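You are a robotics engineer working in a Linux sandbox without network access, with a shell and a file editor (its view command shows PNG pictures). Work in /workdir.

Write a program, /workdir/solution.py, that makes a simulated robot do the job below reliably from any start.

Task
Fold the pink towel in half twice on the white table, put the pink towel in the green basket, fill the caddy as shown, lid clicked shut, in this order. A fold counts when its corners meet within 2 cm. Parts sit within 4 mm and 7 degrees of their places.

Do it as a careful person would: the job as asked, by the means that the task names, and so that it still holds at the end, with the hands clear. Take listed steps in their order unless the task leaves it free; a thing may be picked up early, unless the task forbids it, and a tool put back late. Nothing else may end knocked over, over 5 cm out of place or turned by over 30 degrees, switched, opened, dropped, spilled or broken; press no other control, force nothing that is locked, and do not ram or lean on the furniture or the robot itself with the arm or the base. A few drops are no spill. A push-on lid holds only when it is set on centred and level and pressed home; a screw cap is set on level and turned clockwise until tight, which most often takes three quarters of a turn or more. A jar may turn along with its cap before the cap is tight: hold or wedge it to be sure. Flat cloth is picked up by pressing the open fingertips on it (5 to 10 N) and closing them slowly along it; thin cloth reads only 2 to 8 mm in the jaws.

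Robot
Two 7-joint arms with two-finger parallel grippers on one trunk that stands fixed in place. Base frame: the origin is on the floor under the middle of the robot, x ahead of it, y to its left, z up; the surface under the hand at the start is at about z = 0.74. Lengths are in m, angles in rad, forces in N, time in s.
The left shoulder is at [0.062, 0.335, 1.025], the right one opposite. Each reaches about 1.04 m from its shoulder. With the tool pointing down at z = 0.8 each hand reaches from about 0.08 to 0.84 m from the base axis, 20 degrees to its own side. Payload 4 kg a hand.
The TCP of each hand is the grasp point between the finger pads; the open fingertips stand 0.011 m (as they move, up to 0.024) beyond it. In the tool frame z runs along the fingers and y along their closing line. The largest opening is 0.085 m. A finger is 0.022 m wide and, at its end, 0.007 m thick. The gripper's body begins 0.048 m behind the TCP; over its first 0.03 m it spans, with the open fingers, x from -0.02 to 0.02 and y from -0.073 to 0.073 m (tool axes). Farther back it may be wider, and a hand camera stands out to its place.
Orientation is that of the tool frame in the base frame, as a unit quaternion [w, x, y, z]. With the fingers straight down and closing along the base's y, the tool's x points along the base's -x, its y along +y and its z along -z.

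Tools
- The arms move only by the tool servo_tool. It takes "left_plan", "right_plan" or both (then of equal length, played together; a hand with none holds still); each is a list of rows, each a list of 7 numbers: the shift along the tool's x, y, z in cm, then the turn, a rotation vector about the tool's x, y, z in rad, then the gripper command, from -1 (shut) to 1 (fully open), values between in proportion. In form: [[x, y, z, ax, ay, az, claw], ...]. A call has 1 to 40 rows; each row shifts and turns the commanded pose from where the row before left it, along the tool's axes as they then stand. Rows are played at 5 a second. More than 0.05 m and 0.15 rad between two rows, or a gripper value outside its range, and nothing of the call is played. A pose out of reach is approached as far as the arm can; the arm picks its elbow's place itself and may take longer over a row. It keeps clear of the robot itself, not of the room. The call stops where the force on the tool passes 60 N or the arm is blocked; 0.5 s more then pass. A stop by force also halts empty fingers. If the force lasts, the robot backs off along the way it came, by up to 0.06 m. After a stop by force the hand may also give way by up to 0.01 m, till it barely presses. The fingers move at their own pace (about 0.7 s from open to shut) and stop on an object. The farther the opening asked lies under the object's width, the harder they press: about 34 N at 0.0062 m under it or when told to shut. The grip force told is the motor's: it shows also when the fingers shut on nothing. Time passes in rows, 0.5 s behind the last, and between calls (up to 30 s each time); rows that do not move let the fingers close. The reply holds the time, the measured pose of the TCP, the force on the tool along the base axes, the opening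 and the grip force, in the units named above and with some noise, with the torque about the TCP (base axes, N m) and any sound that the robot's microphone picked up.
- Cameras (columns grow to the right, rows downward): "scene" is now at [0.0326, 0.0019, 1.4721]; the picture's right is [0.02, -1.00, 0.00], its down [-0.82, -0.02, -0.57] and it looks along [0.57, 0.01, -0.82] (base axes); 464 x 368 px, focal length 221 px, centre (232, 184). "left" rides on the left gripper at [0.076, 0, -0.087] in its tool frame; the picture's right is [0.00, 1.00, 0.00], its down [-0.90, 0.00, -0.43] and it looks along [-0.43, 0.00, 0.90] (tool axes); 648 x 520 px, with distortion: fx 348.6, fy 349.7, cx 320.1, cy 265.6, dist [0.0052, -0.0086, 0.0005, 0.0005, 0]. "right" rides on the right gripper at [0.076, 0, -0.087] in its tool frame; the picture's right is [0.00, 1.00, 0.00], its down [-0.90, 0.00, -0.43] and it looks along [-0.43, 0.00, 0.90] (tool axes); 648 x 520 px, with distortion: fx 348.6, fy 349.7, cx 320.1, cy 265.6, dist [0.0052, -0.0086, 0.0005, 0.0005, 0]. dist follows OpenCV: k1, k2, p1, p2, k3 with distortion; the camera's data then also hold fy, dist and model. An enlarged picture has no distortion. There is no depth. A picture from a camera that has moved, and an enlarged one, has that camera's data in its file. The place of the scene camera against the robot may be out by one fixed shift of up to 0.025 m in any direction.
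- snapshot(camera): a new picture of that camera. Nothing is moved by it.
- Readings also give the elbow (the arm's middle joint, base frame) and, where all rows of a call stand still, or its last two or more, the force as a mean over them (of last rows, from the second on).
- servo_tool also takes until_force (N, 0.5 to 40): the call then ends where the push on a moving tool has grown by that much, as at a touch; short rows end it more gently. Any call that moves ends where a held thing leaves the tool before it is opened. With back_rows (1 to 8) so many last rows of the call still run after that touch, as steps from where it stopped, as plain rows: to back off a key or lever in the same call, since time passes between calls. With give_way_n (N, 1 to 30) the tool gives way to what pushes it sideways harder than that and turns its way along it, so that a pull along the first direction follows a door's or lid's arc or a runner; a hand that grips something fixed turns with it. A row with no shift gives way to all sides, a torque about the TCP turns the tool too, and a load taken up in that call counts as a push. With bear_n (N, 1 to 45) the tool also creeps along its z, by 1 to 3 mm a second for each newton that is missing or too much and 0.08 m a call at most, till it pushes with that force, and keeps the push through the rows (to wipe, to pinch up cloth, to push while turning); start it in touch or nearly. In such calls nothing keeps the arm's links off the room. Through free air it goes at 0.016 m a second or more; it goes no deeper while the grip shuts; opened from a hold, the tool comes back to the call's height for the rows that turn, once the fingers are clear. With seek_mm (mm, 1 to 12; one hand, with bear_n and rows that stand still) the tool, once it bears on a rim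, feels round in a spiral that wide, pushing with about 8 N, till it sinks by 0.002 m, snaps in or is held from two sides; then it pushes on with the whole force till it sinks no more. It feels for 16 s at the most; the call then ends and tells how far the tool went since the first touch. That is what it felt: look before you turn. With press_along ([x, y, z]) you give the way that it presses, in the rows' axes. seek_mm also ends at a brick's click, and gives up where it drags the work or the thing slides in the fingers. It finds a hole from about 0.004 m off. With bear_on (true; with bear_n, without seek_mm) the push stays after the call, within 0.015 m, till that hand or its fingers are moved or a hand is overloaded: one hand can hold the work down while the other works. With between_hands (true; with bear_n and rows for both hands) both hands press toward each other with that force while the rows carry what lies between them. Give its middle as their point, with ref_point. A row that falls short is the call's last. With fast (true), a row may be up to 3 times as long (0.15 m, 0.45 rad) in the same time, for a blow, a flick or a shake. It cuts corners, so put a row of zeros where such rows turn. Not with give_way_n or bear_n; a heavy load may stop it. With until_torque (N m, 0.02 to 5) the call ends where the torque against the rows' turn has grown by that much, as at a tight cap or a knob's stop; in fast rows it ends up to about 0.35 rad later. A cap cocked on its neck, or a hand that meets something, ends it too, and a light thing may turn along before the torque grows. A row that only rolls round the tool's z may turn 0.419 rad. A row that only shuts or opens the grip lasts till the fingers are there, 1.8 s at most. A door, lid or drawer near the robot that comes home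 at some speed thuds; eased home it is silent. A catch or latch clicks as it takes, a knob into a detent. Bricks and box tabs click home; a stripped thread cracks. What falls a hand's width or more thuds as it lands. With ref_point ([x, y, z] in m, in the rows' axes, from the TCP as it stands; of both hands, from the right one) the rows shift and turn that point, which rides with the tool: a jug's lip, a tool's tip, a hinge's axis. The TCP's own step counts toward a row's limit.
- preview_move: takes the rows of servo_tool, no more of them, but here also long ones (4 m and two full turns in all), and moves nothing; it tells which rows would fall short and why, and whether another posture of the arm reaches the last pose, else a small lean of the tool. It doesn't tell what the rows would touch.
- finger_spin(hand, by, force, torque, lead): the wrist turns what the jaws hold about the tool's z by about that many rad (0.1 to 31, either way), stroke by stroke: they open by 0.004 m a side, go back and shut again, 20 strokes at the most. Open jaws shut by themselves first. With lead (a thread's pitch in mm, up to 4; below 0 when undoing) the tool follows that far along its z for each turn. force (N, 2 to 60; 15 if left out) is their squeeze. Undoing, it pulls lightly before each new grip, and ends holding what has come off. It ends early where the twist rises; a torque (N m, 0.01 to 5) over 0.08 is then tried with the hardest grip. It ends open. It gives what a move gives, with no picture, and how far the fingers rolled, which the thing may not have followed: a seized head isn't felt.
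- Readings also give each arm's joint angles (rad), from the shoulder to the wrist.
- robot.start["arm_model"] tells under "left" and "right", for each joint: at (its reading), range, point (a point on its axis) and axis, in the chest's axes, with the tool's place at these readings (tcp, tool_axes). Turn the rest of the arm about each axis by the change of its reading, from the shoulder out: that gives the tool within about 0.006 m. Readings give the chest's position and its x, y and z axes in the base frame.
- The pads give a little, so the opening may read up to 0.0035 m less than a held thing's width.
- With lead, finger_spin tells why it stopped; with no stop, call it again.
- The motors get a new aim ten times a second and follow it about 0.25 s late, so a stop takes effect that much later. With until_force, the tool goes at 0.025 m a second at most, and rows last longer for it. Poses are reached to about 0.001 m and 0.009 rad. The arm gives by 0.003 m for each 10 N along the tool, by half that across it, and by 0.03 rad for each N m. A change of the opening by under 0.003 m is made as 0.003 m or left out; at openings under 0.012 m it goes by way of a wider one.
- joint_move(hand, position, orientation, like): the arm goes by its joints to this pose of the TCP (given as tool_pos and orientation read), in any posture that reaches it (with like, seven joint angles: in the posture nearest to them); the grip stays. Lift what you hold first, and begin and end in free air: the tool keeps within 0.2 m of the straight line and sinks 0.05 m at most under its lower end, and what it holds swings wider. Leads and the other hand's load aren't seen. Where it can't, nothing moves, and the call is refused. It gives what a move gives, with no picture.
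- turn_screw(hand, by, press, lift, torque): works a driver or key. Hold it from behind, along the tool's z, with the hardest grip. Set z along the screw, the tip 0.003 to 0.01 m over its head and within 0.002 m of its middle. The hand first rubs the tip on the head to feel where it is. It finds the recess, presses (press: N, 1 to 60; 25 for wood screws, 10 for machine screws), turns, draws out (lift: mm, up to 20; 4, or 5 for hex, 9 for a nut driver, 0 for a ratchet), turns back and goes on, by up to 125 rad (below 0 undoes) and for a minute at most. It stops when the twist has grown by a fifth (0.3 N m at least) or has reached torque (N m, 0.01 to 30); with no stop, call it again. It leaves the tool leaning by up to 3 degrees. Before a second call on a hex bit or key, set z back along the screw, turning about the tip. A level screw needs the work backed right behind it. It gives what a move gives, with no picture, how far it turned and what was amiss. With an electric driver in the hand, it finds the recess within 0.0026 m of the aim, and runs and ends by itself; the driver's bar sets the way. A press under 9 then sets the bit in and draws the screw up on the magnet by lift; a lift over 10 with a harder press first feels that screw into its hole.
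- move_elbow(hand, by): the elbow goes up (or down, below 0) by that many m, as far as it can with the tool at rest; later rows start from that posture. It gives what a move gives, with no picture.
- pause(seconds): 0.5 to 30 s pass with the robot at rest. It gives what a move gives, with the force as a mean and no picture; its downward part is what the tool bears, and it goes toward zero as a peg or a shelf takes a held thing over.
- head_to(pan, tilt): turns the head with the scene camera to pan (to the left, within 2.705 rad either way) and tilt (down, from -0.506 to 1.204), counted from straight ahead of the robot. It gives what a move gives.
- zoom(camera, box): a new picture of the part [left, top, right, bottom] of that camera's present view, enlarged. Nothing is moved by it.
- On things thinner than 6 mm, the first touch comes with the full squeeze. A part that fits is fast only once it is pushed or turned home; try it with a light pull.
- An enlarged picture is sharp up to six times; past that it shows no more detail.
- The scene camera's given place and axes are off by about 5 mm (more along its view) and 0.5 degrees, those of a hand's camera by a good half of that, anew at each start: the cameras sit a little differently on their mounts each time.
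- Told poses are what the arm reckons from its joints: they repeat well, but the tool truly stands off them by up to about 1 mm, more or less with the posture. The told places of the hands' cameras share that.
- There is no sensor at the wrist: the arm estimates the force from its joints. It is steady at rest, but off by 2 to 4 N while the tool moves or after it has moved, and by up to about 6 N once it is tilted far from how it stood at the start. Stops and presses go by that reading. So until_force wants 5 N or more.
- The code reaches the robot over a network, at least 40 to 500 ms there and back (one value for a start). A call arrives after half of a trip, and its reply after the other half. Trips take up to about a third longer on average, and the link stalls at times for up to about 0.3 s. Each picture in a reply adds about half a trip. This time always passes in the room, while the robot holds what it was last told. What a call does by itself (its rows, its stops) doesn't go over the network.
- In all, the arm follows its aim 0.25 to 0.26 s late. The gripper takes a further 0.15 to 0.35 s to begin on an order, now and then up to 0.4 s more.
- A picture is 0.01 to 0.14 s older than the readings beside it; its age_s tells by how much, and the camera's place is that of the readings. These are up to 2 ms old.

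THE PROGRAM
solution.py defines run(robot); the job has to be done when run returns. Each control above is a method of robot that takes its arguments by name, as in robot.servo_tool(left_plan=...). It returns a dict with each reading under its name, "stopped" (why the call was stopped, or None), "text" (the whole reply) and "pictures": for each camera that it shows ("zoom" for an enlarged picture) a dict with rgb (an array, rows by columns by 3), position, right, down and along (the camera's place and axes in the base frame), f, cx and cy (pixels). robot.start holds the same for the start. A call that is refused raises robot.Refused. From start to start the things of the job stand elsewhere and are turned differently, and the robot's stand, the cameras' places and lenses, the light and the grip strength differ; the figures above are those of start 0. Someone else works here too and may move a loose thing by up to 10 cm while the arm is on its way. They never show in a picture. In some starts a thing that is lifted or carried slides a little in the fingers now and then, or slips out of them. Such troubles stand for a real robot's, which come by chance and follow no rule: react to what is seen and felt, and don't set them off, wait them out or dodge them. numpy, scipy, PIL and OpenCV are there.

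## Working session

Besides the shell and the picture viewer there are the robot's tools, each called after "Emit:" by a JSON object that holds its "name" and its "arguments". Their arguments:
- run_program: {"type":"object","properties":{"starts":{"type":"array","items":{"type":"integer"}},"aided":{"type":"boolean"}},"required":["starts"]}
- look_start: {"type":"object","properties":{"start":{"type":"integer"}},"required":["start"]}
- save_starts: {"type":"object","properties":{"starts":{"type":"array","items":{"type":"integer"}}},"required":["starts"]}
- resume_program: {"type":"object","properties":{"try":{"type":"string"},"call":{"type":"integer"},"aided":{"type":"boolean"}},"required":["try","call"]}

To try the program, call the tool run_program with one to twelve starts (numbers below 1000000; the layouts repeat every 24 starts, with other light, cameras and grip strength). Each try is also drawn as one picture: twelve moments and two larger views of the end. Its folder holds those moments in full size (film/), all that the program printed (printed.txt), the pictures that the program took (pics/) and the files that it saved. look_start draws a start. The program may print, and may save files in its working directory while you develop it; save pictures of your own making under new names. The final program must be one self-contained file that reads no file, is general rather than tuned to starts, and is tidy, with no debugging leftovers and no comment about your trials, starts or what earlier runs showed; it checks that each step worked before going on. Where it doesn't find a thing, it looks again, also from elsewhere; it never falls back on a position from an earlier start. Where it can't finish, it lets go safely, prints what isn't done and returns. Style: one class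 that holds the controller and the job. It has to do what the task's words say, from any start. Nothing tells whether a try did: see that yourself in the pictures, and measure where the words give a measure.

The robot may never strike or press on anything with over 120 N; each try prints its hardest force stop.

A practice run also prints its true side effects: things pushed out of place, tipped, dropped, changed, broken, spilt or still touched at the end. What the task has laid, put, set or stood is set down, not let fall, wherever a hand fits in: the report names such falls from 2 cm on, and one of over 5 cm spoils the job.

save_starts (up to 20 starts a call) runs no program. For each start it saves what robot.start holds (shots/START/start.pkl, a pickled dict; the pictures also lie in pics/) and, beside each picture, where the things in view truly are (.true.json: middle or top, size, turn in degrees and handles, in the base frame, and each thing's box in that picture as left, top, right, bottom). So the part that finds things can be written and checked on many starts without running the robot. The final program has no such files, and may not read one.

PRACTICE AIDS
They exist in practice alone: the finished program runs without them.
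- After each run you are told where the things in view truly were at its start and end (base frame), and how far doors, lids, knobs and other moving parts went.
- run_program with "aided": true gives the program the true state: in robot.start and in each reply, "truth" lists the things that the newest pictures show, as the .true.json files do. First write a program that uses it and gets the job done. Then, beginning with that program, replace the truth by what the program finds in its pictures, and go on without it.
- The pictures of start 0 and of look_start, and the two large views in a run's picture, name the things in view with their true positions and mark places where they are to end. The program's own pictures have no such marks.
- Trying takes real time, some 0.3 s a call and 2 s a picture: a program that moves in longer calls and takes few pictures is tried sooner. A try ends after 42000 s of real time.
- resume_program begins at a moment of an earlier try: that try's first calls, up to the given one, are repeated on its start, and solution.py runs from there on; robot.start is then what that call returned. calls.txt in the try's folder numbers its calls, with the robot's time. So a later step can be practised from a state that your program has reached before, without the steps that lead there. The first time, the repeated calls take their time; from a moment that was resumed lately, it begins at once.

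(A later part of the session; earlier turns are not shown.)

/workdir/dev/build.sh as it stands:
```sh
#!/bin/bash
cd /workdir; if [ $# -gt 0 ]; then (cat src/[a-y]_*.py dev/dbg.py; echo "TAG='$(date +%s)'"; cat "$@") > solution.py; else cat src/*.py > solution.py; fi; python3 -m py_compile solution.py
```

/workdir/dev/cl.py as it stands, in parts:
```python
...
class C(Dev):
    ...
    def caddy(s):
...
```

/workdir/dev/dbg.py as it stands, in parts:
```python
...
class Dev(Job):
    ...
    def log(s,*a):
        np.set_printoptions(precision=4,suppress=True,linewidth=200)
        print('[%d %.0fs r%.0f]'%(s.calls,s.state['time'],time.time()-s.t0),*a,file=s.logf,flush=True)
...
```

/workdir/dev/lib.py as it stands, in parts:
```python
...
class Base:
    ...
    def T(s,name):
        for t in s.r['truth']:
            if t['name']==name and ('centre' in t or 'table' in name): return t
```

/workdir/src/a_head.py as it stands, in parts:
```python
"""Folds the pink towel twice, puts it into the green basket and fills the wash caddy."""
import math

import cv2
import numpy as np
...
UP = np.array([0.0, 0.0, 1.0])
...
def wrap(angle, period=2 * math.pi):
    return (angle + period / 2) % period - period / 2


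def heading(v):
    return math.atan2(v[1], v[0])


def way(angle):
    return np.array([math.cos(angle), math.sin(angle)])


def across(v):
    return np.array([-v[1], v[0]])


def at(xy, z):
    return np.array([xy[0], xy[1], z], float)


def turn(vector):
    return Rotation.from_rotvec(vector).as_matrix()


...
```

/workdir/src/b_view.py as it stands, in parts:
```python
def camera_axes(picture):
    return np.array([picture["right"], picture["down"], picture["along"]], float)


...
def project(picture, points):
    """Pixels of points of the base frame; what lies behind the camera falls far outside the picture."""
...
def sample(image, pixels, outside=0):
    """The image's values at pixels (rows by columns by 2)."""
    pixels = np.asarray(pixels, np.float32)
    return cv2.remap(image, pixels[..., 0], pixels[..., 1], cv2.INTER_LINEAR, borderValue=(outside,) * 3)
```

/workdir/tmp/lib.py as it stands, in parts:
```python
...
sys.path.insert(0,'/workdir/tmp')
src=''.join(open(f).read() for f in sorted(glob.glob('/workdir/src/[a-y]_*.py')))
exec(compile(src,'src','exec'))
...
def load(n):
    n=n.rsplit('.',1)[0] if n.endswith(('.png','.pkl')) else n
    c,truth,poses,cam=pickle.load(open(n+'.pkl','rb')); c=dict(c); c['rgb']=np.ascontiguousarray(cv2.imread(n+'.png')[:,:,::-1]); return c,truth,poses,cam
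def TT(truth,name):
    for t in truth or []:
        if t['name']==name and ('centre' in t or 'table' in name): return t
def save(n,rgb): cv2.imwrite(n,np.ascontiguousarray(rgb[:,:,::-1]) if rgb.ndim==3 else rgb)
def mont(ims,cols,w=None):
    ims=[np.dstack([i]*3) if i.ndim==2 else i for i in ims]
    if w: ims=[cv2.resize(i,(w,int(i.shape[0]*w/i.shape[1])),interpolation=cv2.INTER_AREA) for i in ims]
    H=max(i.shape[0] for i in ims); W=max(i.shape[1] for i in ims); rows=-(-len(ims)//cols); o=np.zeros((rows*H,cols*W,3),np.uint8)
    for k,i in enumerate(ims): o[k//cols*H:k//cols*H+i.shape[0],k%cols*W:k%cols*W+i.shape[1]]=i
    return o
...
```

```bash
cd /workdir; python3 - <<'E'
s=open('src/a_head.py').read()
s=s.replace("import math\n","import math\nfrom types import SimpleNamespace\n")
open('src/a_head.py','w').write(s)
E
cat > src/b2_things.py <<'E'
def loft(rings):
    """Points round a convex body, from rings of (height, half length, half width, corner radius)."""
    angles = np.radians([quarter + step for quarter in (0, 90, 180, 270) for step in (0, 15, 30, 45, 60, 75, 90)])
    signs = np.repeat([[1, 1], [-1, 1], [-1, -1], [1, -1]], 7, axis=0)
    return np.vstack([np.column_stack([signs * [x - r, y - r] + r * np.column_stack([np.cos(angles), np.sin(angles)]),
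                                       np.full(len(angles), z)]) for z, x, y, r in rings])


def rounded_box(x, y, height, r):
    edge = [(0, r), (0.3 * r, 0.3 * r), (r, 0)]
    return loft([(z, x - inset, y - inset, r - inset) for rise, inset in edge for z in (rise, height - rise)])


def caddy_edges():
    """The edges of the caddy's top: points, the way from the top over the edge, and whether a hole lies there."""
    found = []
    for middle, half, hole in (((0, 0), CADDY[:2] / 2, 0), (PARTS["dish"].place, (0.0435, 0.0292), 0),
                               (PARTS["comb"].place, (0.0152, 0.0042), 1)):
        for side in (np.array([1, 0]), np.array([0, 1]), np.array([-1, 0]), np.array([0, -1])):
            length = abs(across(side) @ half) - 0.002
            for s in np.linspace(-length, length, int(length / (0.0015 if hole else 0.003)) + 1):
                found.append([*(middle + side * half + s * across(side)), CADDY[2], *(-side if hole else side), hole])
    for key, radius in (("mug", 0.0266), ("tube", 0.0162), ("brush", 0.0081)):
        for angle in np.linspace(0, 2 * math.pi, 14 + int(700 * radius), endpoint=False):
            found.append([*(PARTS[key].place + radius * way(angle)), CADDY[2], *-way(angle), 1])
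    found = np.array(found)
    return found[:, :3], np.column_stack([found[:, 3:5], np.zeros(len(found))]), found[:, 5] > 0


# Colours: the range of hue (degrees) and of saturation.
COLOURS = {"blue": (205, 226, 0.50, 2), "light blue": (172, 217, 0.17, 0.52), "yellow": (38, 66, 0.24, 2),
           "red": (-8, 10, 0.38, 2), "green": (95, 175, 0.22, 2), "brown": (7, 30, 0.22, 0.66),
           "orange": (14, 46, 0.36, 2), "pink": (-42, -7, 0.2, 0.7)}

# The parts in the leaflet's order, each in its own frame with the origin under its foot. pieces: convex bodies;
# core: points inside its coloured portion; cover: the share of its outline that has its colour; place: where it goes
# in the caddy's frame; rim and seat: the heights over the table at which its foot goes in and comes to rest;
# grip: the height of the fingertips over its foot, and its width there; turns: the turns that leave it the same.
PARTS = {
    "dish": SimpleNamespace(
        name="soap dish", colour="blue", cover=1.0, turns=2, place=np.array([-0.0717, 0.0]),
        rim=0.036, seat=0.030, grip=0.0075, width=0.056,
        pieces=[np.vstack([rounded_box(0.0425, 0.028, 0.0135, 0.003), loft([(0.0195, 0.040, 0.0255, 0.001)])])],
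        core=[(x, y, 0.012) for x in (-0.036, -0.012, 0.012, 0.036) for y in (-0.022, 0, 0.022)]),
    "soap": SimpleNamespace(
        name="soap", colour="yellow", cover=1.0, turns=2, place=np.array([-0.0717, 0.0]),
        rim=0.0495, seat=0.034, grip=0.0165, width=0.04,
        pieces=[rounded_box(0.034, 0.02, 0.027, 0.004)],
        core=[(x, y, 0.018) for x in (-0.029, 0, 0.029) for y in (-0.016, 0, 0.016)]),
    "lid": SimpleNamespace(
        name="lid", colour="light blue", cover=1.0, turns=2, place=np.array([-0.0717, 0.0]),
        rim=0.0495, seat=0.044, grip=0.004, width=0.056,
        pieces=[rounded_box(0.0425, 0.028, 0.023, 0.003)],
        core=[(x, y, 0.018) for x in (-0.037, -0.012, 0.012, 0.037) for y in (-0.023, 0, 0.023)]),
    "mug": SimpleNamespace(
        name="mug", colour="red", cover=1.0, turns=0, place=np.array([0.0092, 0.0]),
        rim=0.036, seat=0.006, grip=0.055, width=0.056,
        pieces=[loft([(z, r, r, r) for z, r in ((0, 0.022), (0.003, 0.0245), (0.088, 0.0285))])],
        core=[(*(0.021 * way(k * math.pi / 3)), z) for k in range(6) for z in (0.012, 0.078)]),
    "tube": SimpleNamespace(
        name="toothpaste", colour="green", cover=0.3, turns=2, place=np.array([0.0642, 0.0]),
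        rim=0.036, seat=0.006, grip=0.092, width=0.011,
        pieces=[loft([(0, 0.0135, 0.0118, 0.011), (0.002, 0.015, 0.0132, 0.0125), (0.022, 0.015, 0.0132, 0.0125),
                      (0.043, 0.016, 0.0122, 0.0122), (0.061, 0.0175, 0.0104, 0.0104), (0.124, 0.0225, 0.001, 0.001)])],
        core=[(*(0.011 * way(k * math.pi / 2)), z) for k in range(4) for z in (0.008, 0.052)]
        + [(x, 0, 0.121) for x in (-0.018, -0.006, 0.006, 0.018)]),
    "comb": SimpleNamespace(
        name="comb", colour="brown", cover=0.8, turns=1, place=np.array([0.103, 0.020]),
        rim=0.036, seat=0.006, grip=0.117, width=0.006,
        pieces=[rounded_box(0.014, 0.003, 0.15, 0.002)],
        core=[(x, 0, z) for x in (-0.01, 0, 0.01) for z in (0.045, 0.08, 0.11, 0.143)]),
    "brush": SimpleNamespace(
        name="toothbrush", colour="orange", cover=0.9, turns=1, place=np.array([0.1033, -0.018]),
        rim=0.036, seat=0.006, grip=0.146, width=0.011,
        pieces=[loft([(z, r, r, r) for z, r in ((0, 0.004), (0.004, 0.0065), (0.092, 0.0065), (0.126, 0.0028))]),
                loft([(z, 0.0028, 0.0028, 0.0028) for z in (0.126, 0.151)]),
                rounded_box(0.0054, 0.0028, 0.027, 0.002) + [0, 0, 0.151]],
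        core=[(0, 0, z) for z in (0.05, 0.065, 0.08, 0.095, 0.11, 0.13, 0.145)]),
}
TABLE_Z = 0.74
TRAY_Z = 0.744
CADDY = np.array([0.248, 0.078, 0.036])
CADDY_EDGES = caddy_edges()


E
cat > src/b3_see.py <<'E'
def remounted(picture, mount):
    """The picture with its camera shifted and turned, in the camera's own axes."""
    axes = camera_axes(picture)
    right, down, along = turn(mount[3:]) @ axes
    return {**picture, "position": picture["position"] + mount[:3] @ axes, "right": right, "down": down, "along": along}


def prepared(picture):
    """The picture, smoothed and with the light's colour taken out, and with nothing hidden yet."""
    raw = cv2.GaussianBlur(picture["rgb"].astype(np.float32), (0, 0), 0.8)
    some = raw[::4, ::4].reshape(-1, 3)
    grey = some[(some.max(1) > 70) & (some.max(1) < 250) & (some.min(1) > 0.68 * some.max(1))]
    cast = np.median(grey / grey.mean(1, keepdims=True), 0) if len(grey) > 100 else np.ones(3)
    burnt = np.clip((raw - 235) / 18, 0, 1)
    balanced = np.minimum(raw / cast + burnt * np.maximum(raw - raw / cast, 0), 255).astype(np.float32)
    return {**picture, "position": np.array(picture["position"], float), "smooth": raw, "tints": {},
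            "hsv": cv2.cvtColor(balanced / 255, cv2.COLOR_RGB2HSV), "open": np.ones(raw.shape[:2], np.float32)}


def tint(picture, colour):
    """How surely each pixel has a colour, from 0 to 1."""
    if colour not in picture["tints"]:
        first, last, palest, deepest = COLOURS[colour]
        hue, saturation, value = np.moveaxis(picture["hsv"], 2, 0)
        off = np.abs(wrap(hue - (first + last) / 2, 360)) - (last - first) / 2
        palest = palest * (1 - 0.55 * np.clip((value - 0.94) / 0.05, 0, 1))
        margin = np.minimum.reduce([-off / 5, (saturation - palest) / 0.08, (deepest - saturation) / 0.08,
                                    (saturation * value - 0.035) / 0.03])
        picture["tints"][colour] = np.clip(0.5 + margin, 0, 1).astype(np.float32)
    return picture["tints"][colour]


def placed(pose, points):
    return pose[0] + np.asarray(points, float) @ pose[1].T


def standing(xy, z, yaw):
    return at(xy, z), turn([0, 0, yaw])


def shadow(picture, bodies, margin=0):
    """The pixels that convex bodies (points of the base frame) cover."""
    mask = np.zeros(picture["open"].shape, np.uint8)
    for body in bodies:
        pixels = project(picture, body)
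        pixels = pixels[pixels[:, 0] > -5000]
        if len(pixels) > 2:
            hull = cv2.convexHull(np.round(pixels * 8).astype(np.int32))
            cv2.fillConvexPoly(mask, hull, 1, shift=3)
            if margin:
                cv2.polylines(mask, [hull], True, 1, 2 * margin, shift=3)
    return mask > 0


def hidden(picture, bodies, margin=4):
    return {**picture, "open": picture["open"] * ~shadow(picture, bodies, margin)}


def fingertip(opening):
    """How far the fingertips stand beyond the TCP."""
    return 0.011 + 0.92 * (math.sqrt(0.05714 ** 2 - (opening / 2 - 0.0049) ** 2) - 0.04304)


def block(xs, ys, zs):
    return np.array([(x, y, z) for x in xs for y in ys for z in zs], float)


def fingers(opening):
    """The gripper as convex bodies in the tool frame."""
    inner, tip = opening / 2, fingertip(opening)
    bodies = [block((-0.02, 0.02), (-0.04, 0.04), (-0.11, -0.069))]
    for side in (1, -1):
        bodies.append(block((-0.0115, 0.0115), (side * inner, side * (inner + 0.0145)), (tip - 0.04, tip)))
        bodies.append(np.vstack([block((-0.014, 0.014), (side * inner, side * (inner + 0.03)), [tip - 0.045]),
                                 block((-0.02, 0.02), (side * 0.006, side * 0.075), [-0.085]),
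                                 block((-0.014, 0.014), [side * (inner + 0.038)], [tip - 0.07])]))
    return bodies


def lattice(middle, half, cell):
    """The points of a level grid; its first index runs along x."""
    steps = [np.arange(-h, h + cell / 2, cell) for h in np.broadcast_to(half, 2)]
    return np.stack(np.meshgrid(middle[0] + steps[0], middle[1] + steps[1], indexing="ij"), -1)


def laid_out(picture, image, grid, z):
    """An image's values where the grid's points lie at a height."""
    return sample(image, project(picture, np.dstack([grid, np.full(grid.shape[:2], z)])))


def best_votes(grid, yaws, ballots, count):
    """The best places and yaws; ballots(yaw) gives maps over the grid, each with the offset at which it is read."""
    cell = grid[1, 0, 0] - grid[0, 0, 0]
    rows, columns = grid.shape[:2]
    best, best_yaw = np.full((rows, columns), -np.inf), np.zeros((rows, columns))
    for yaw in yaws:
        total = np.zeros((rows, columns), np.float32)
        for image, offset in ballots(yaw):
            i, j = (int(round(v / cell)) for v in offset[:2])
            if abs(i) < rows and abs(j) < columns:
                total[max(-i, 0):rows - max(i, 0), max(-j, 0):columns - max(j, 0)] += \
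                    image[max(i, 0):rows - max(-i, 0), max(j, 0):columns - max(-j, 0)]
        best_yaw[total > best] = yaw
        best = np.maximum(best, total)
    found = []
    for _ in range(count):
        peak = np.unravel_index(np.argmax(cv2.GaussianBlur(best, (0, 0), 0.6)), best.shape)
        found.append((grid[peak], best_yaw[peak], best[peak]))
        best = np.where(np.linalg.norm(grid - grid[peak], axis=2) < 0.025, 0, best)
    return found


def strongest_steps(picture, pixels, normals, reach, weigh):
    """For each pixel, how far along its normal the picture has an edge, and whether it has one at all."""
    steps = np.arange(-reach - 3, reach + 3.1, 0.5)
    lines = pixels[:, None] + steps[:, None] * normals[:, None]
    values = sample(picture["smooth"], lines)
    slope = np.linalg.norm(np.gradient(values, axis=1), axis=2)
    seen = ndimage.minimum_filter1d(sample(picture["open"], lines), 9, axis=1) > 0.99
    score = weigh(lines, values, slope) * seen * (slope >= ndimage.maximum_filter1d(slope, 3, axis=1))
    peak = 6 + np.argmax((score * np.exp(-0.7 * (steps / reach) ** 2))[:, 6:-6], axis=1)
    index = np.arange(len(pixels))
    before, here, after = (slope[index, peak + k] for k in (-1, 0, 1))
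    fraction = np.clip((after - before) / np.maximum(2 * (2 * here - before - after), 1e-6), -0.5, 0.5)
    return steps[peak] + 0.5 * fraction, score[index, peak] > 1, seen[:, len(steps) // 2]


def part_matches(part, picture, pose, reach):
    """Points on the part's outline, their normals in the picture, and where the picture has that edge."""
    points, normals = [], []
    for piece in part.pieces:
        pixels = project(picture, placed(pose, piece))
        ring = cv2.convexHull(pixels.astype(np.float32), returnPoints=False)[:, 0]
        sides = np.roll(pixels[ring], -1, 0) - pixels[ring]
        lengths = np.linalg.norm(sides, axis=1)
        ends = np.cumsum(lengths)
        along = np.linspace(0, ends[-1], int(np.clip(ends[-1] / 4, 12, 160)), endpoint=False)
        side = np.minimum(np.searchsorted(ends, along, side="right"), len(ring) - 1)
        share = ((ends[side] - along) / np.maximum(lengths[side], 1e-6))[:, None]
        points.append(share * piece[ring[side]] + (1 - share) * piece[np.roll(ring, -1)[side]])
        normals.append(sides[side, ::-1] * [1, -1] / np.maximum(lengths[side, None], 1e-6))
    points, normals = np.vstack(points), np.vstack(normals)
    pixels = project(picture, placed(pose, points))

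    def weigh(lines, values, slope):
        own = sample(tint(picture, part.colour), lines)
        return slope * np.clip(np.roll(own, 4, 1) - np.roll(own, -5, 1) - 0.25, 0, 1)

    off, found, seen = strongest_steps(picture, pixels, normals, reach, weigh)
    return points, normals, pixels + off[:, None] * normals, found, seen


def caddy_matches(picture, pose, reach):
    """Points on the edges of the caddy's top, their normals in the picture, and where the picture has that edge."""
    points, ways, hole = CADDY_EDGES
    pixels = project(picture, placed(pose, points))
    sides = project(picture, placed(pose, points + 0.001 * np.cross(UP, ways))) - pixels
    normals = sides[:, ::-1] * [-1, 1] / np.maximum(np.linalg.norm(sides, axis=1, keepdims=True), 1e-6)

    def weigh(lines, values, slope):
        light = np.log(values.mean(2) + 20)
        fall = np.roll(light, 2, 1) - np.roll(light, -2, 1)
        _, saturation, value = np.moveaxis(sample(picture["hsv"], lines), 2, 0)
        plain = ndimage.maximum_filter1d(saturation * np.minimum(value / 0.4, 1), 11, axis=1) < 0.3
        return plain * np.sqrt(np.clip(np.where(hole[:, None], fall, np.abs(fall)) / 0.03, 0, 9))

    off, found, seen = strongest_steps(picture, pixels, normals, reach, weigh)
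    return points, normals, pixels + off[:, None] * normals, found, seen


def fitted(pictures, matches, pose, doubt, pivot=None, mount_doubt=(0,) * 6, reaches=(10, 6, 3, 3)):
    """Moves a body till its edges lie on those of the pictures.

    doubt is how far the body may be off in each of three shifts and three turns about the pivot (a pose), and
    mount_doubt the same for the camera on its mount. Gives the pose, the mount, the share of the edge points in
    view that fit, and their number.
    """
    centre, frame = pivot or (pose[0], np.eye(3))
    doubt = np.array([*doubt, *mount_doubt], float)
    free = doubt > 0

    def guess(values):
        change = np.zeros(12)
        change[free] = values * doubt[free]
        swing = turn(frame @ change[3:6])
        return ((centre + frame @ change[:3] + swing @ (pose[0] - centre), swing @ pose[1]), change[6:],
                [remounted(picture, change[6:]) for picture in pictures] if free[6:].any() else pictures)

    def misses(values, edges):
        moved, _, views = guess(values)
        return np.concatenate([np.sum((project(view, placed(moved, points[found])) - pixels[found]) * normals[found], 1)
                               for view, (points, normals, pixels, found, _) in zip(views, edges)])

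    values = np.zeros(free.sum())
    for reach in reaches:
        moved, _, views = guess(values)
        edges = [matches(view, moved, reach) for view in views]
        for _ in range(4):
            miss = misses(values, edges)
            slopes = np.column_stack([(misses(values + 0.01 * step, edges) - miss) / 0.01 for step in np.eye(len(values))])
            weighted = slopes.T * 0.5 / (1 + (miss / (0.25 * reach)) ** 2)
            values = values - np.linalg.solve(weighted @ slopes + np.eye(len(values)), weighted @ miss + values)
    good = int(np.sum(np.abs(misses(values, edges)) < 1.3))
    return (*guess(values)[:2], good / max(sum(edge[4].sum() for edge in edges), 1), good)


def part_fit(part, pictures, pose, doubt, **options):
    return fitted(pictures, lambda *arguments: part_matches(part, *arguments), pose, doubt, **options)


def likeness(part, pictures, pose):
    """How much more of the part's colour lies within its outline than just outside of it, from 0 to about 1."""
    inside, outside, area, rim = 0.0, 0.0, 0.0, 0.0
    for picture in pictures:
        bodies = [placed(pose, piece) for piece in part.pieces]
        body = shadow(picture, bodies) * picture["open"]
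        ring = (shadow(picture, bodies, 7) & ~shadow(picture, bodies, 2)) * picture["open"]
        own = tint(picture, part.colour)
        inside, outside = inside + np.sum(body * own), outside + np.sum(ring * own)
        area, rim = area + body.sum(), rim + ring.sum()
    return min(inside / max(area, 150) / part.cover, 1.1) - 2 * outside / max(rim, 1)


def find_part(part, pictures, middle, half, foot=TRAY_Z, rest=np.eye(3)):
    """The pose of a part that stands (or rests as given) near a place, and how well the pictures bear it out."""
    grid = lattice(middle, half, 0.003)
    core = np.array(part.core) @ rest.T
    maps = {}
    for z in np.unique(core[:, 2].round(3)):
        seen = sum(laid_out(picture, picture["open"], grid, foot + z) for picture in pictures)
        own = sum(laid_out(picture, tint(picture, part.colour) * picture["open"], grid, foot + z) for picture in pictures)
        maps[z] = cv2.GaussianBlur((own / (seen + 0.3)).astype(np.float32), (0, 0), 0.7)
    span = 2 * math.pi if rest[2, 2] < 0.5 else math.pi * (part.turns > 0 and part is not PARTS["brush"])

    def ballots(yaw):
        return [(maps[point[2].round(3)], point) for point in core @ turn([0, 0, yaw]).T]

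    sway = 0.02 if part.turns == 1 else 0.0
    found = [(None, 0.0)]
    for xy, yaw, votes in best_votes(grid, np.arange(0, span + 0.01, math.pi / 18), ballots, 4):
        if votes > 0.15 * len(core):
            pose = part_fit(part, pictures, (at(xy, foot), turn([0, 0, yaw]) @ rest),
                            (0.004, 0.004, 0.002, sway, sway, 0.2 * (span > 0)), reaches=(8, 5, 3))[0]
            found.append((pose, likeness(part, pictures, pose)))
    return max(found, key=lambda candidate: candidate[1])


def find_caddy(pictures, middle, half, filled=()):
    """The pose of the caddy near a place, the share of its edge points in view that fit, and their number."""
    grid = lattice(middle, np.add(half, 0.13), 0.0025)
    falls = np.zeros((16, *grid.shape[:2]), np.float32)
    for picture in pictures:
        light = cv2.GaussianBlur(laid_out(picture, np.log(picture["smooth"].mean(2) + 20), grid, TABLE_Z + CADDY[2]),
                                 (0, 0), 0.6)
        plain = picture["open"] * (picture["hsv"][..., 1] * np.minimum(picture["hsv"][..., 2] / 0.4, 1) < 0.3)
        plain = cv2.erode(laid_out(picture, plain.astype(np.float32), grid, TABLE_Z + CADDY[2]), np.ones((3, 3))) > 0.9
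        along_x, along_y = np.gradient(-light)
        strength = plain * np.minimum(np.hypot(along_x, along_y) / 0.05, 1)
        for k in range(16):
            falls[k] += strength * np.maximum(np.cos(np.arctan2(along_y, along_x) - k * math.pi / 8), 0) ** 8
    falls = np.array([cv2.dilate(fall, np.ones((3, 3))) for fall in falls / len(pictures)])
    either = 0.5 * np.maximum(falls, np.roll(falls, 8, 0))
    contents = [(8 * np.mean([laid_out(picture, tint(picture, part.colour), grid, TABLE_Z + part.seat + z)
                              for picture in pictures], 0) / len(part.core), at(part.place, 0) + [x, y, 0])
                for part in (PARTS[key] for key in filled) for x, y, z in part.core]
    points, ways, hole = (values[::2] for values in CADDY_EDGES)

    def ballots(yaw):
        swing = turn([0, 0, yaw])
        bins = np.round((np.arctan2(ways[:, 1], ways[:, 0]) + yaw) * 8 / math.pi).astype(int) % 16
        return ([((falls if deep else either)[k], swing @ point) for point, k, deep in zip(points, bins, hole)]
                + [(image, swing @ point) for image, point in contents])

    found = []
    for xy, yaw, _ in best_votes(grid, np.radians(np.arange(0, 360, 3)), ballots, 3):
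        pose = standing(xy, TABLE_Z, yaw)
        found.append(caddy_fit(pictures, pose, filled))
    return max(found, key=lambda candidate: candidate[1] * candidate[2])


def seated(part, caddy):
    return placed(caddy, at(part.place, part.seat)), caddy[1]


def caddy_fit(pictures, pose, filled=(), reaches=(8, 5, 3, 3)):
    contents = [placed(seated(PARTS[key], pose), piece) for key in filled for piece in PARTS[key].pieces]
    pose, _, share, count = fitted([hidden(picture, contents) for picture in pictures], caddy_matches, pose,
                                   (0.005, 0.005, 0.0015, 0, 0, 0.05), reaches=reaches)
    return pose, share, count


E
mv src/b_view.py src/b1_view.py; sed -i 's/src\/\[a-y\]_\*.py/src\/[a-y]*_*.py/' dev/build.sh tmp/lib.py; cat dev/build.sh; cat >> tmp/lib.py <<'E'
NAMES={'dish':'blue soap dish','soap':'yellow soap','lid':'soap dish lid','mug':'red tooth mug','tube':'toothpaste tube','comb':'wooden comb','brush':'orange toothbrush'}
_mv={}
def gap_at(n,hand):
    d=n.split('/my/')[0]; k=int(n.split('/my/')[1].split('_')[0])
    if d not in _mv:
        L=[]; f=open(d+'/moves.pkl','rb')
        while True:
            try: L.append(pickle.load(f))
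            except EOFError: break
        _mv[d]=L
    return [m for m in _mv[d] if m[0]<k][-1][4][hand+'_opening']
def view(n,mount=None):
    p,truth,poses,cam=load(n); p=prepared(p); p['truth']=truth; p['poses']=poses; p['file']=n
    if cam!='scene': p['gap']=gap_at(n,cam); p=hidden(p,[placed(poses[cam],b) for b in fingers(p['gap'])],5)
    return p if mount is None else remounted(p,mount)
def tpose(truth,key):
    t=TT(truth,NAMES.get(key,'wash caddy'))
    if t is None: return None
    P=standing(t['centre'],t['foot_top_z'][0],math.radians(t['yaw']))
    return (placed(P,[0,0.0025,0]),P[1]) if key=='brush' else P
def draw(p,items):
    im=p['rgb'].copy(); im[p['open']<0.5]=im[p['open']<0.5]//2+np.array([60,0,60],np.uint8)
    for key,pose in items:
        if pose is None: continue
        if key=='caddy':
            for u,v in project(p,placed(pose,CADDY_EDGES[0])): cv2.circle(im,(int(u*8),int(v*8)),6,(255,0,0),-1,cv2.LINE_AA,3)
        else:
            for pc in PARTS[key].pieces: cv2.polylines(im,[cv2.convexHull((project(p,placed(pose,pc))*8).astype(np.int32))],True,(0,255,255),1,cv2.LINE_AA,3)
    return im
def yaw_of(pose): return heading(pose[1][:,0])
E
cat > tmp/t3.py <<'E'
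from lib import *
import time
ims=[]; M={}
for d in sorted(glob.glob('/workdir/runs/016_*'))+['/workdir/runs/015_start13']:
    V=[view(n) for n in sorted(glob.glob(d+'/my/*_caddy.png'))]; T=tpose(V[0]['truth'],'caddy'); t0=time.time()
    pose,share,count=find_caddy(V[:1],T[0]+[0.04,0.03,0],0.12); t1=time.time()
    P,m,sh,c=fitted(V,caddy_matches,pose,(.005,.005,0.0005,0,0,.05),mount_doubt=(.003,)*3+(.005,)*3); M[d]=m
    print(d[-7:],'find',(pose[0]-T[0])*1000,'%.2f %d %.1fs'%(share,count,t1-t0),'| cal',(P[0]-T[0]).round(4)*1000,'%.1f'%math.degrees(wrap(yaw_of(P)-yaw_of(T))),'mount',(m*1000).round(1),'%.2f %d'%(sh,c))
    ims.append(draw(remounted(V[1],m),[('caddy',P)]))
pickle.dump(M,open('/workdir/tmp/mounts.pkl','wb'))
save('/workdir/tmp/m.png',mont(ims[:6],3))
E
cd tmp; python3 t3.py
```

```text
#!/bin/bash
cd /workdir; if [ $# -gt 0 ]; then (cat src/[a-y]*_*.py dev/dbg.py; echo "TAG='$(date +%s)'"; cat "$@") > solution.py; else cat src/*.py > solution.py; fi; python3 -m py_compile solution.py
start19 find [-0.4524  3.6208  0.3838] 1.00 240 0.3s | cal [0.1 0.6 0.4] -0.1 mount [ 1.9 -0.4 -0.1 -0.9 -3.5 -0.1] 1.00 746
start24 find [ 0.8374  3.2624 -1.3443] 0.98 238 0.3s | cal [-0.5  0.9 -1.4] -0.1 mount [2.5 1.2 0.1 0.3 0.6 0.4] 0.99 744
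start26 find [-2.0439 -5.2946 -0.2339] 1.00 231 0.3s | cal [-0.7 -0.6 -0.2] 0.4 mount [-4.1 -1.1 -0.4 -1.4  2.1 -0.3] 0.98 726
start34 find [0.3753 0.4179 4.0561] 1.00 240 0.3s | cal [-1.2  0.6  4. ] -0.0 mount [-0.5  2.6  0.5 -5.  -0.4 -0.4] 1.00 745
start36 find [-0.6976 -2.3672  4.3227] 0.94 221 0.3s | cal [-0.3 -0.2  4.3] -0.3 mount [-1.8  0.3  0.1 -3.2  1.5  0.2] 0.97 717
start43 find [-1.6473  1.2774 -4.2435] 0.99 239 0.3s | cal [-0.2  1.3 -4.3] 0.2 mount [ 0.2 -0.4 -0.5 -4.1  0.8  0.7] 0.99 745
start45 find [-1.7049 -2.0838  2.019 ] 1.00 235 0.3s | cal [ 0.3 -0.6  2. ] 0.3 mount [-3.3 -2.  -0.1  0.1 -5.7 -1.3] 0.98 730
_start5 find [ 3.9337  2.6547 -2.7608] 0.98 235 0.3s | cal [ 0.6 -1.  -2.8] 0.1 mount [3.9 3.  0.5 0.8 0.9 0.7] 0.99 739
start13 find [ 0.1273 -2.2489 -0.0099] 0.93 223 0.3s | cal [-0.5  0.7  0. ] 0.0 mount [-2.5  0.4  0.   1.1  2.  -0.4] 0.97 722
```

View /workdir/tmp/m.png

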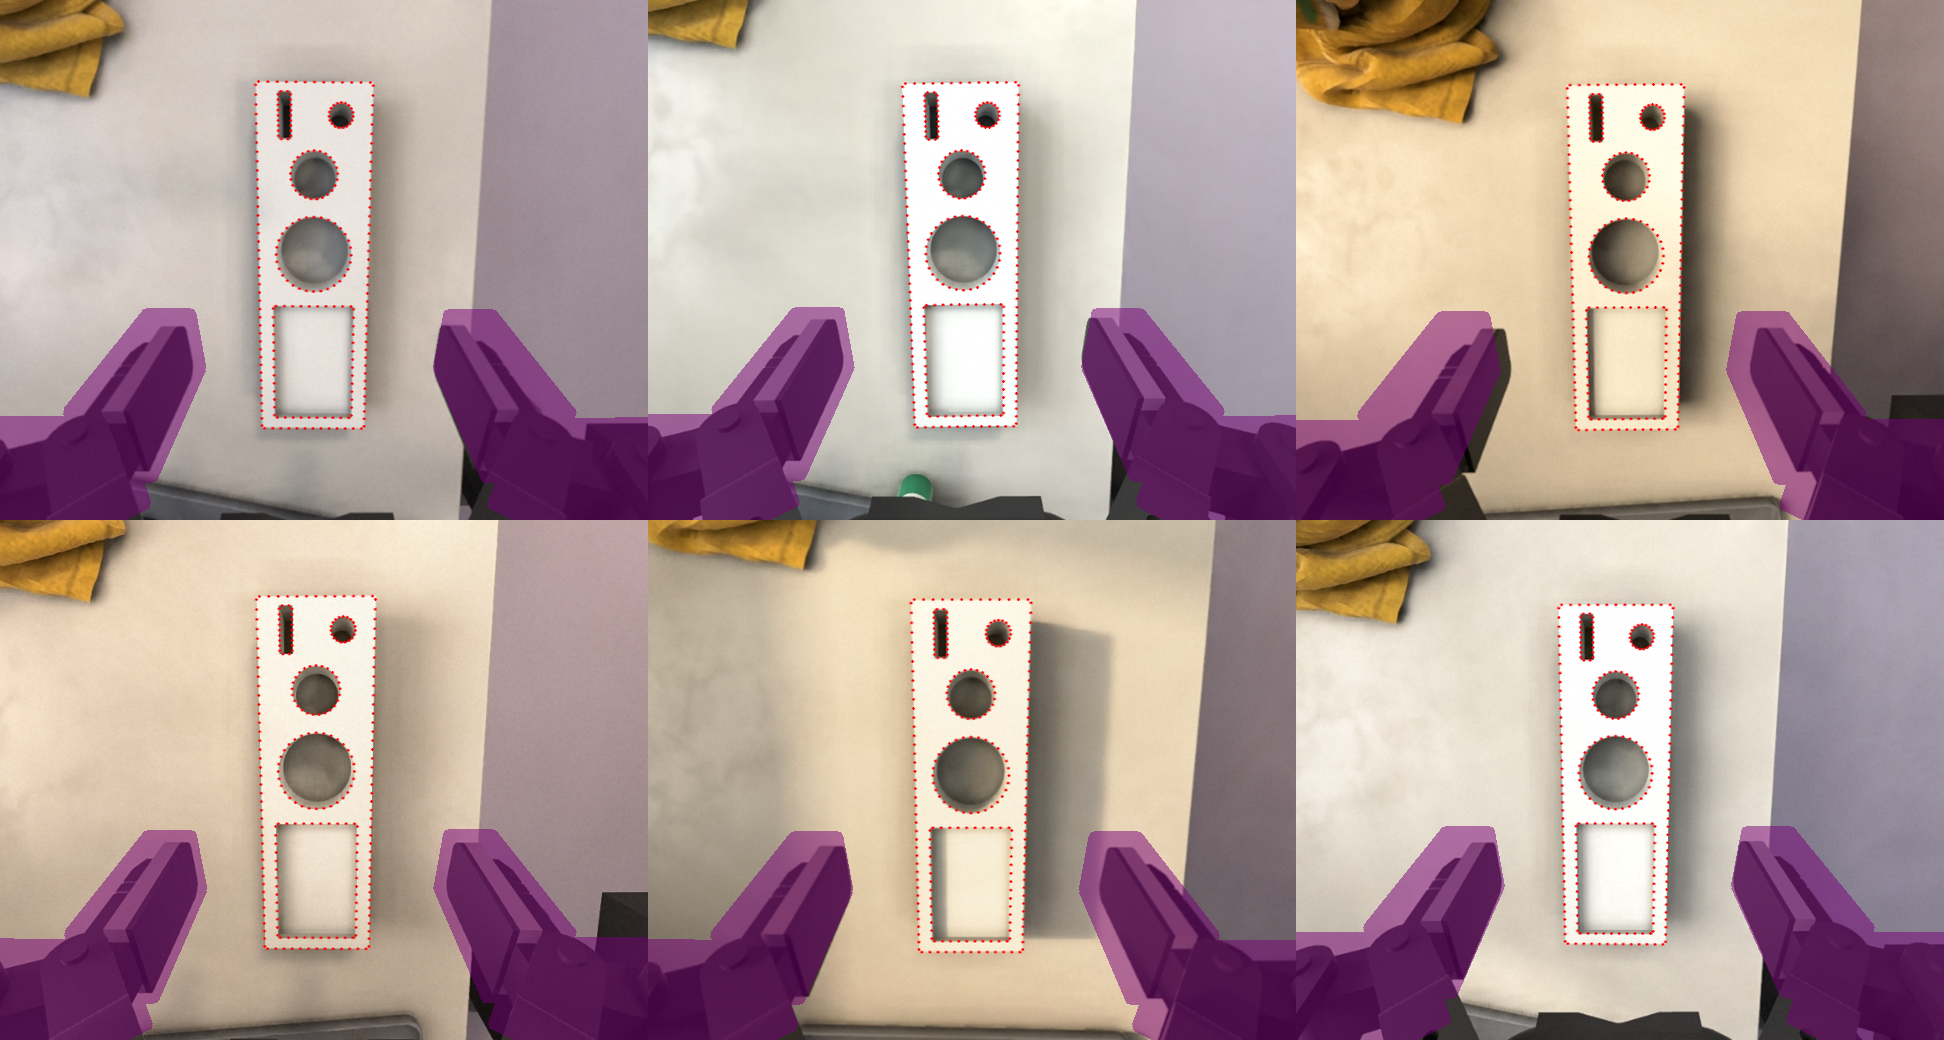

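```bash
cd /workdir/tmp; python3 - <<'E'
s=open('lib.py').read()
s=s.replace("p=prepared(p); p['truth']","p=prepared(p if mount is None else remounted(p,mount)); p['truth']").replace("    return p if mount is None else remounted(p,mount)","    return p")
open('lib.py','w').write(s)
s=open('t3.py').read()
s=s.replace("fitted(V,caddy_matches,pose,(.005,.005,0.0005","fitted(V,caddy_matches,(at(pose[0],TABLE_Z),pose[1]),(.005,.005,0")
open('t3.py','w').write(s)
E
python3 t3.py; cat > t4.py <<'E'
from lib import *
import time
M=pickle.load(open('mounts.pkl','rb')); ims=[]
for d,m in M.items():
    V=[view(n,m) for n in sorted(glob.glob(d+'/my/*_tray.png'))]; tr=TT(V[0]['truth'],'grey toiletries tray')['centre']; o=d[-7:]; items=[]; t0=time.time()
    for key,part in PARTS.items():
        T=tpose(V[0]['truth'],key) or tpose(V[1]['truth'],key); pose,like=find_part(part,V,tr,(0.22,0.27)); items.append((key,pose))
        if pose is None or T is None: o+=' | %s NONE'%key; continue
        e=(pose[0]-T[0])*1000; o+=' | %s %.1f %.1f %.1f %.0fd %.2f'%(key[:2],*e,math.degrees(wrap(yaw_of(pose)-yaw_of(T),math.pi))*(part.turns>0),like)
    print(o,'%.1fs'%(time.time()-t0)); ims+=[draw(v,items) for v in V]
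save('m.png',mont(ims[:6],3))
E
python3 t4.py
```

```text
start19 find [-0.4524  3.6208  0.3838] 1.00 240 0.3s | cal [0.1 0.6 0. ] -0.1 mount [ 1.9 -0.4  0.3 -0.9 -3.5 -0.1] 1.00 746
start24 find [ 0.8374  3.2624 -1.3443] 0.98 238 0.3s | cal [-0.5  0.9  0. ] -0.1 mount [ 2.5  1.4 -1.2  0.3  0.6  0.4] 0.99 744
start26 find [-2.0439 -5.2946 -0.2339] 1.00 231 0.3s | cal [-0.7 -0.6  0. ] 0.5 mount [-4.1 -1.1 -0.7 -1.4  2.1 -0.3] 0.98 726
start34 find [0.3753 0.4179 4.0561] 1.00 240 0.3s | cal [-1.2  0.6  0. ] -0.0 mount [-0.4  2.   4.5 -4.9 -0.2 -0.4] 1.00 745
start36 find [-0.6976 -2.3672  4.3227] 0.94 221 0.3s | cal [-0.3 -0.2  0. ] -0.3 mount [-1.7 -0.3  4.4 -3.4  1.6  0.2] 0.97 717
start43 find [-1.6473  1.2774 -4.2435] 0.99 239 0.3s | cal [-0.2  1.3  0. ] 0.2 mount [ 0.1  0.2 -4.7 -4.   0.5  0.6] 0.99 743
start45 find [-1.7049 -2.0838  2.019 ] 1.00 235 0.3s | cal [ 0.3 -0.6  0. ] 0.3 mount [-3.3 -2.2  1.8 -0.1 -5.7 -1.3] 0.98 730
_start5 find [ 3.9337  2.6547 -2.7608] 0.98 235 0.3s | cal [ 0.6 -1.   0. ] 0.1 mount [ 3.8  3.4 -2.2  0.9  0.8  0.6] 0.99 740
start13 find [ 0.1273 -2.2489 -0.0099] 0.93 223 0.3s | cal [-0.5  0.7  0. ] 0.0 mount [-2.5  0.4  0.   1.2  2.  -0.4] 0.97 722
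start19 | di 2.2 -0.4 -2.7 1d 0.86 | so -0.3 -0.1 -1.9 0d 0.97 | li -0.1 -0.2 -1.3 1d 0.89 | mu -0.3 0.5 0.3 0d 0.97 | tu 1.9 -0.3 -0.2 -46d 0.80 | co -0.9 2.1 -0.9 3d 0.64 | br 1.2 0.4 0.3 -77d 0.71 0.5s
start24 | di -2.1 0.4 -3.1 0d 0.89 | so -1.7 -0.9 -2.1 1d 0.97 | li -1.0 0.5 -0.7 1d 0.76 | mu -1.3 1.5 -0.3 0d 0.95 | tu 1.0 1.5 3.2 6d 0.97 | co -0.1 2.5 -1.3 6d 0.64 | br 1.0 2.1 0.4 -78d 0.70 0.5s
start26 | di -2.3 0.1 -3.1 -0d 0.97 | so -0.6 0.2 -2.0 1d 0.96 | li -0.5 0.5 -1.0 0d 0.67 | mu -0.8 0.5 0.2 0d 0.93 | tu -1.6 -0.8 3.6 -9d 0.76 | co -1.5 -0.0 -0.7 6d 0.71 | br -0.2 -0.1 -0.1 86d 0.72 0.5s
start34 | di 0.7 -0.6 -4.7 1d 0.73 | so -0.7 -1.9 -3.1 0d 0.98 | li 0.7 -1.0 -2.8 -0d 0.95 | mu 1.1 -1.1 -1.2 -0d 0.97 | tu 0.7 -2.6 2.5 2d 0.90 | co 0.4 -3.5 -1.1 -2d 0.84 | br 0.5 -0.8 0.3 85d 0.76 0.5s
start36 | di -0.9 0.7 -3.3 -1d 0.85 | so -2.2 -0.3 -2.7 -0d 0.95 | li -0.0 0.2 -1.8 0d 0.81 | mu 0.6 1.4 -1.9 0d 0.95 | tu 0.8 0.2 -0.4 -2d 0.90 | co -2.8 -1.2 -1.4 3d 0.84 | br -0.6 -1.4 -0.5 -89d 0.72 0.5s
start43 | di -2.2 -0.1 -3.7 1d 0.96 | so -0.9 0.3 -1.9 0d 0.97 | li -0.0 0.4 -1.3 1d 0.26 | mu -0.3 1.2 -1.8 0d 0.96 | tu 1.8 0.9 0.1 -18d 0.87 | co -2.2 2.2 -1.4 2d 0.64 | br 0.8 1.0 0.0 -77d 0.72 0.5s
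start45 | di -1.2 -1.1 -3.6 -0d 0.91 | so -0.3 -1.6 -2.5 -0d 0.96 | li 0.5 -0.7 -1.2 0d 0.76 | mu -0.1 -0.1 -1.0 0d 0.95 | tu 2.1 -2.7 4.1 -4d 0.52 | co -1.5 -1.2 -0.9 5d 0.62 | br 1.1 -0.5 -0.1 89d 0.68 0.5s
_start5 | di 1.3 -0.9 -3.9 -0d 0.84 | so 0.1 -0.7 -2.3 -0d 0.96 | li -0.0 -1.2 -2.3 -0d 0.98 | mu 0.8 -0.8 -1.3 -0d 0.98 | tu 1.2 -1.1 1.0 -0d 0.94 | co -2.7 -0.8 -1.2 4d 0.78 | br -0.0 -0.9 0.3 -79d 0.73 0.5s
start13 | di -1.9 0.2 -2.7 -0d 0.93 | so -1.1 -1.1 -2.4 -0d 0.93 | li -1.3 -0.2 -1.8 -0d 0.76 | mu -1.3 0.3 -2.8 0d 0.95 | tu -3.0 -2.6 2.8 1d 0.98 | co -1.2 -1.3 -0.5 4d 0.88 | br -3.7 1.8 -1.8 87d 0.49 0.5s
```

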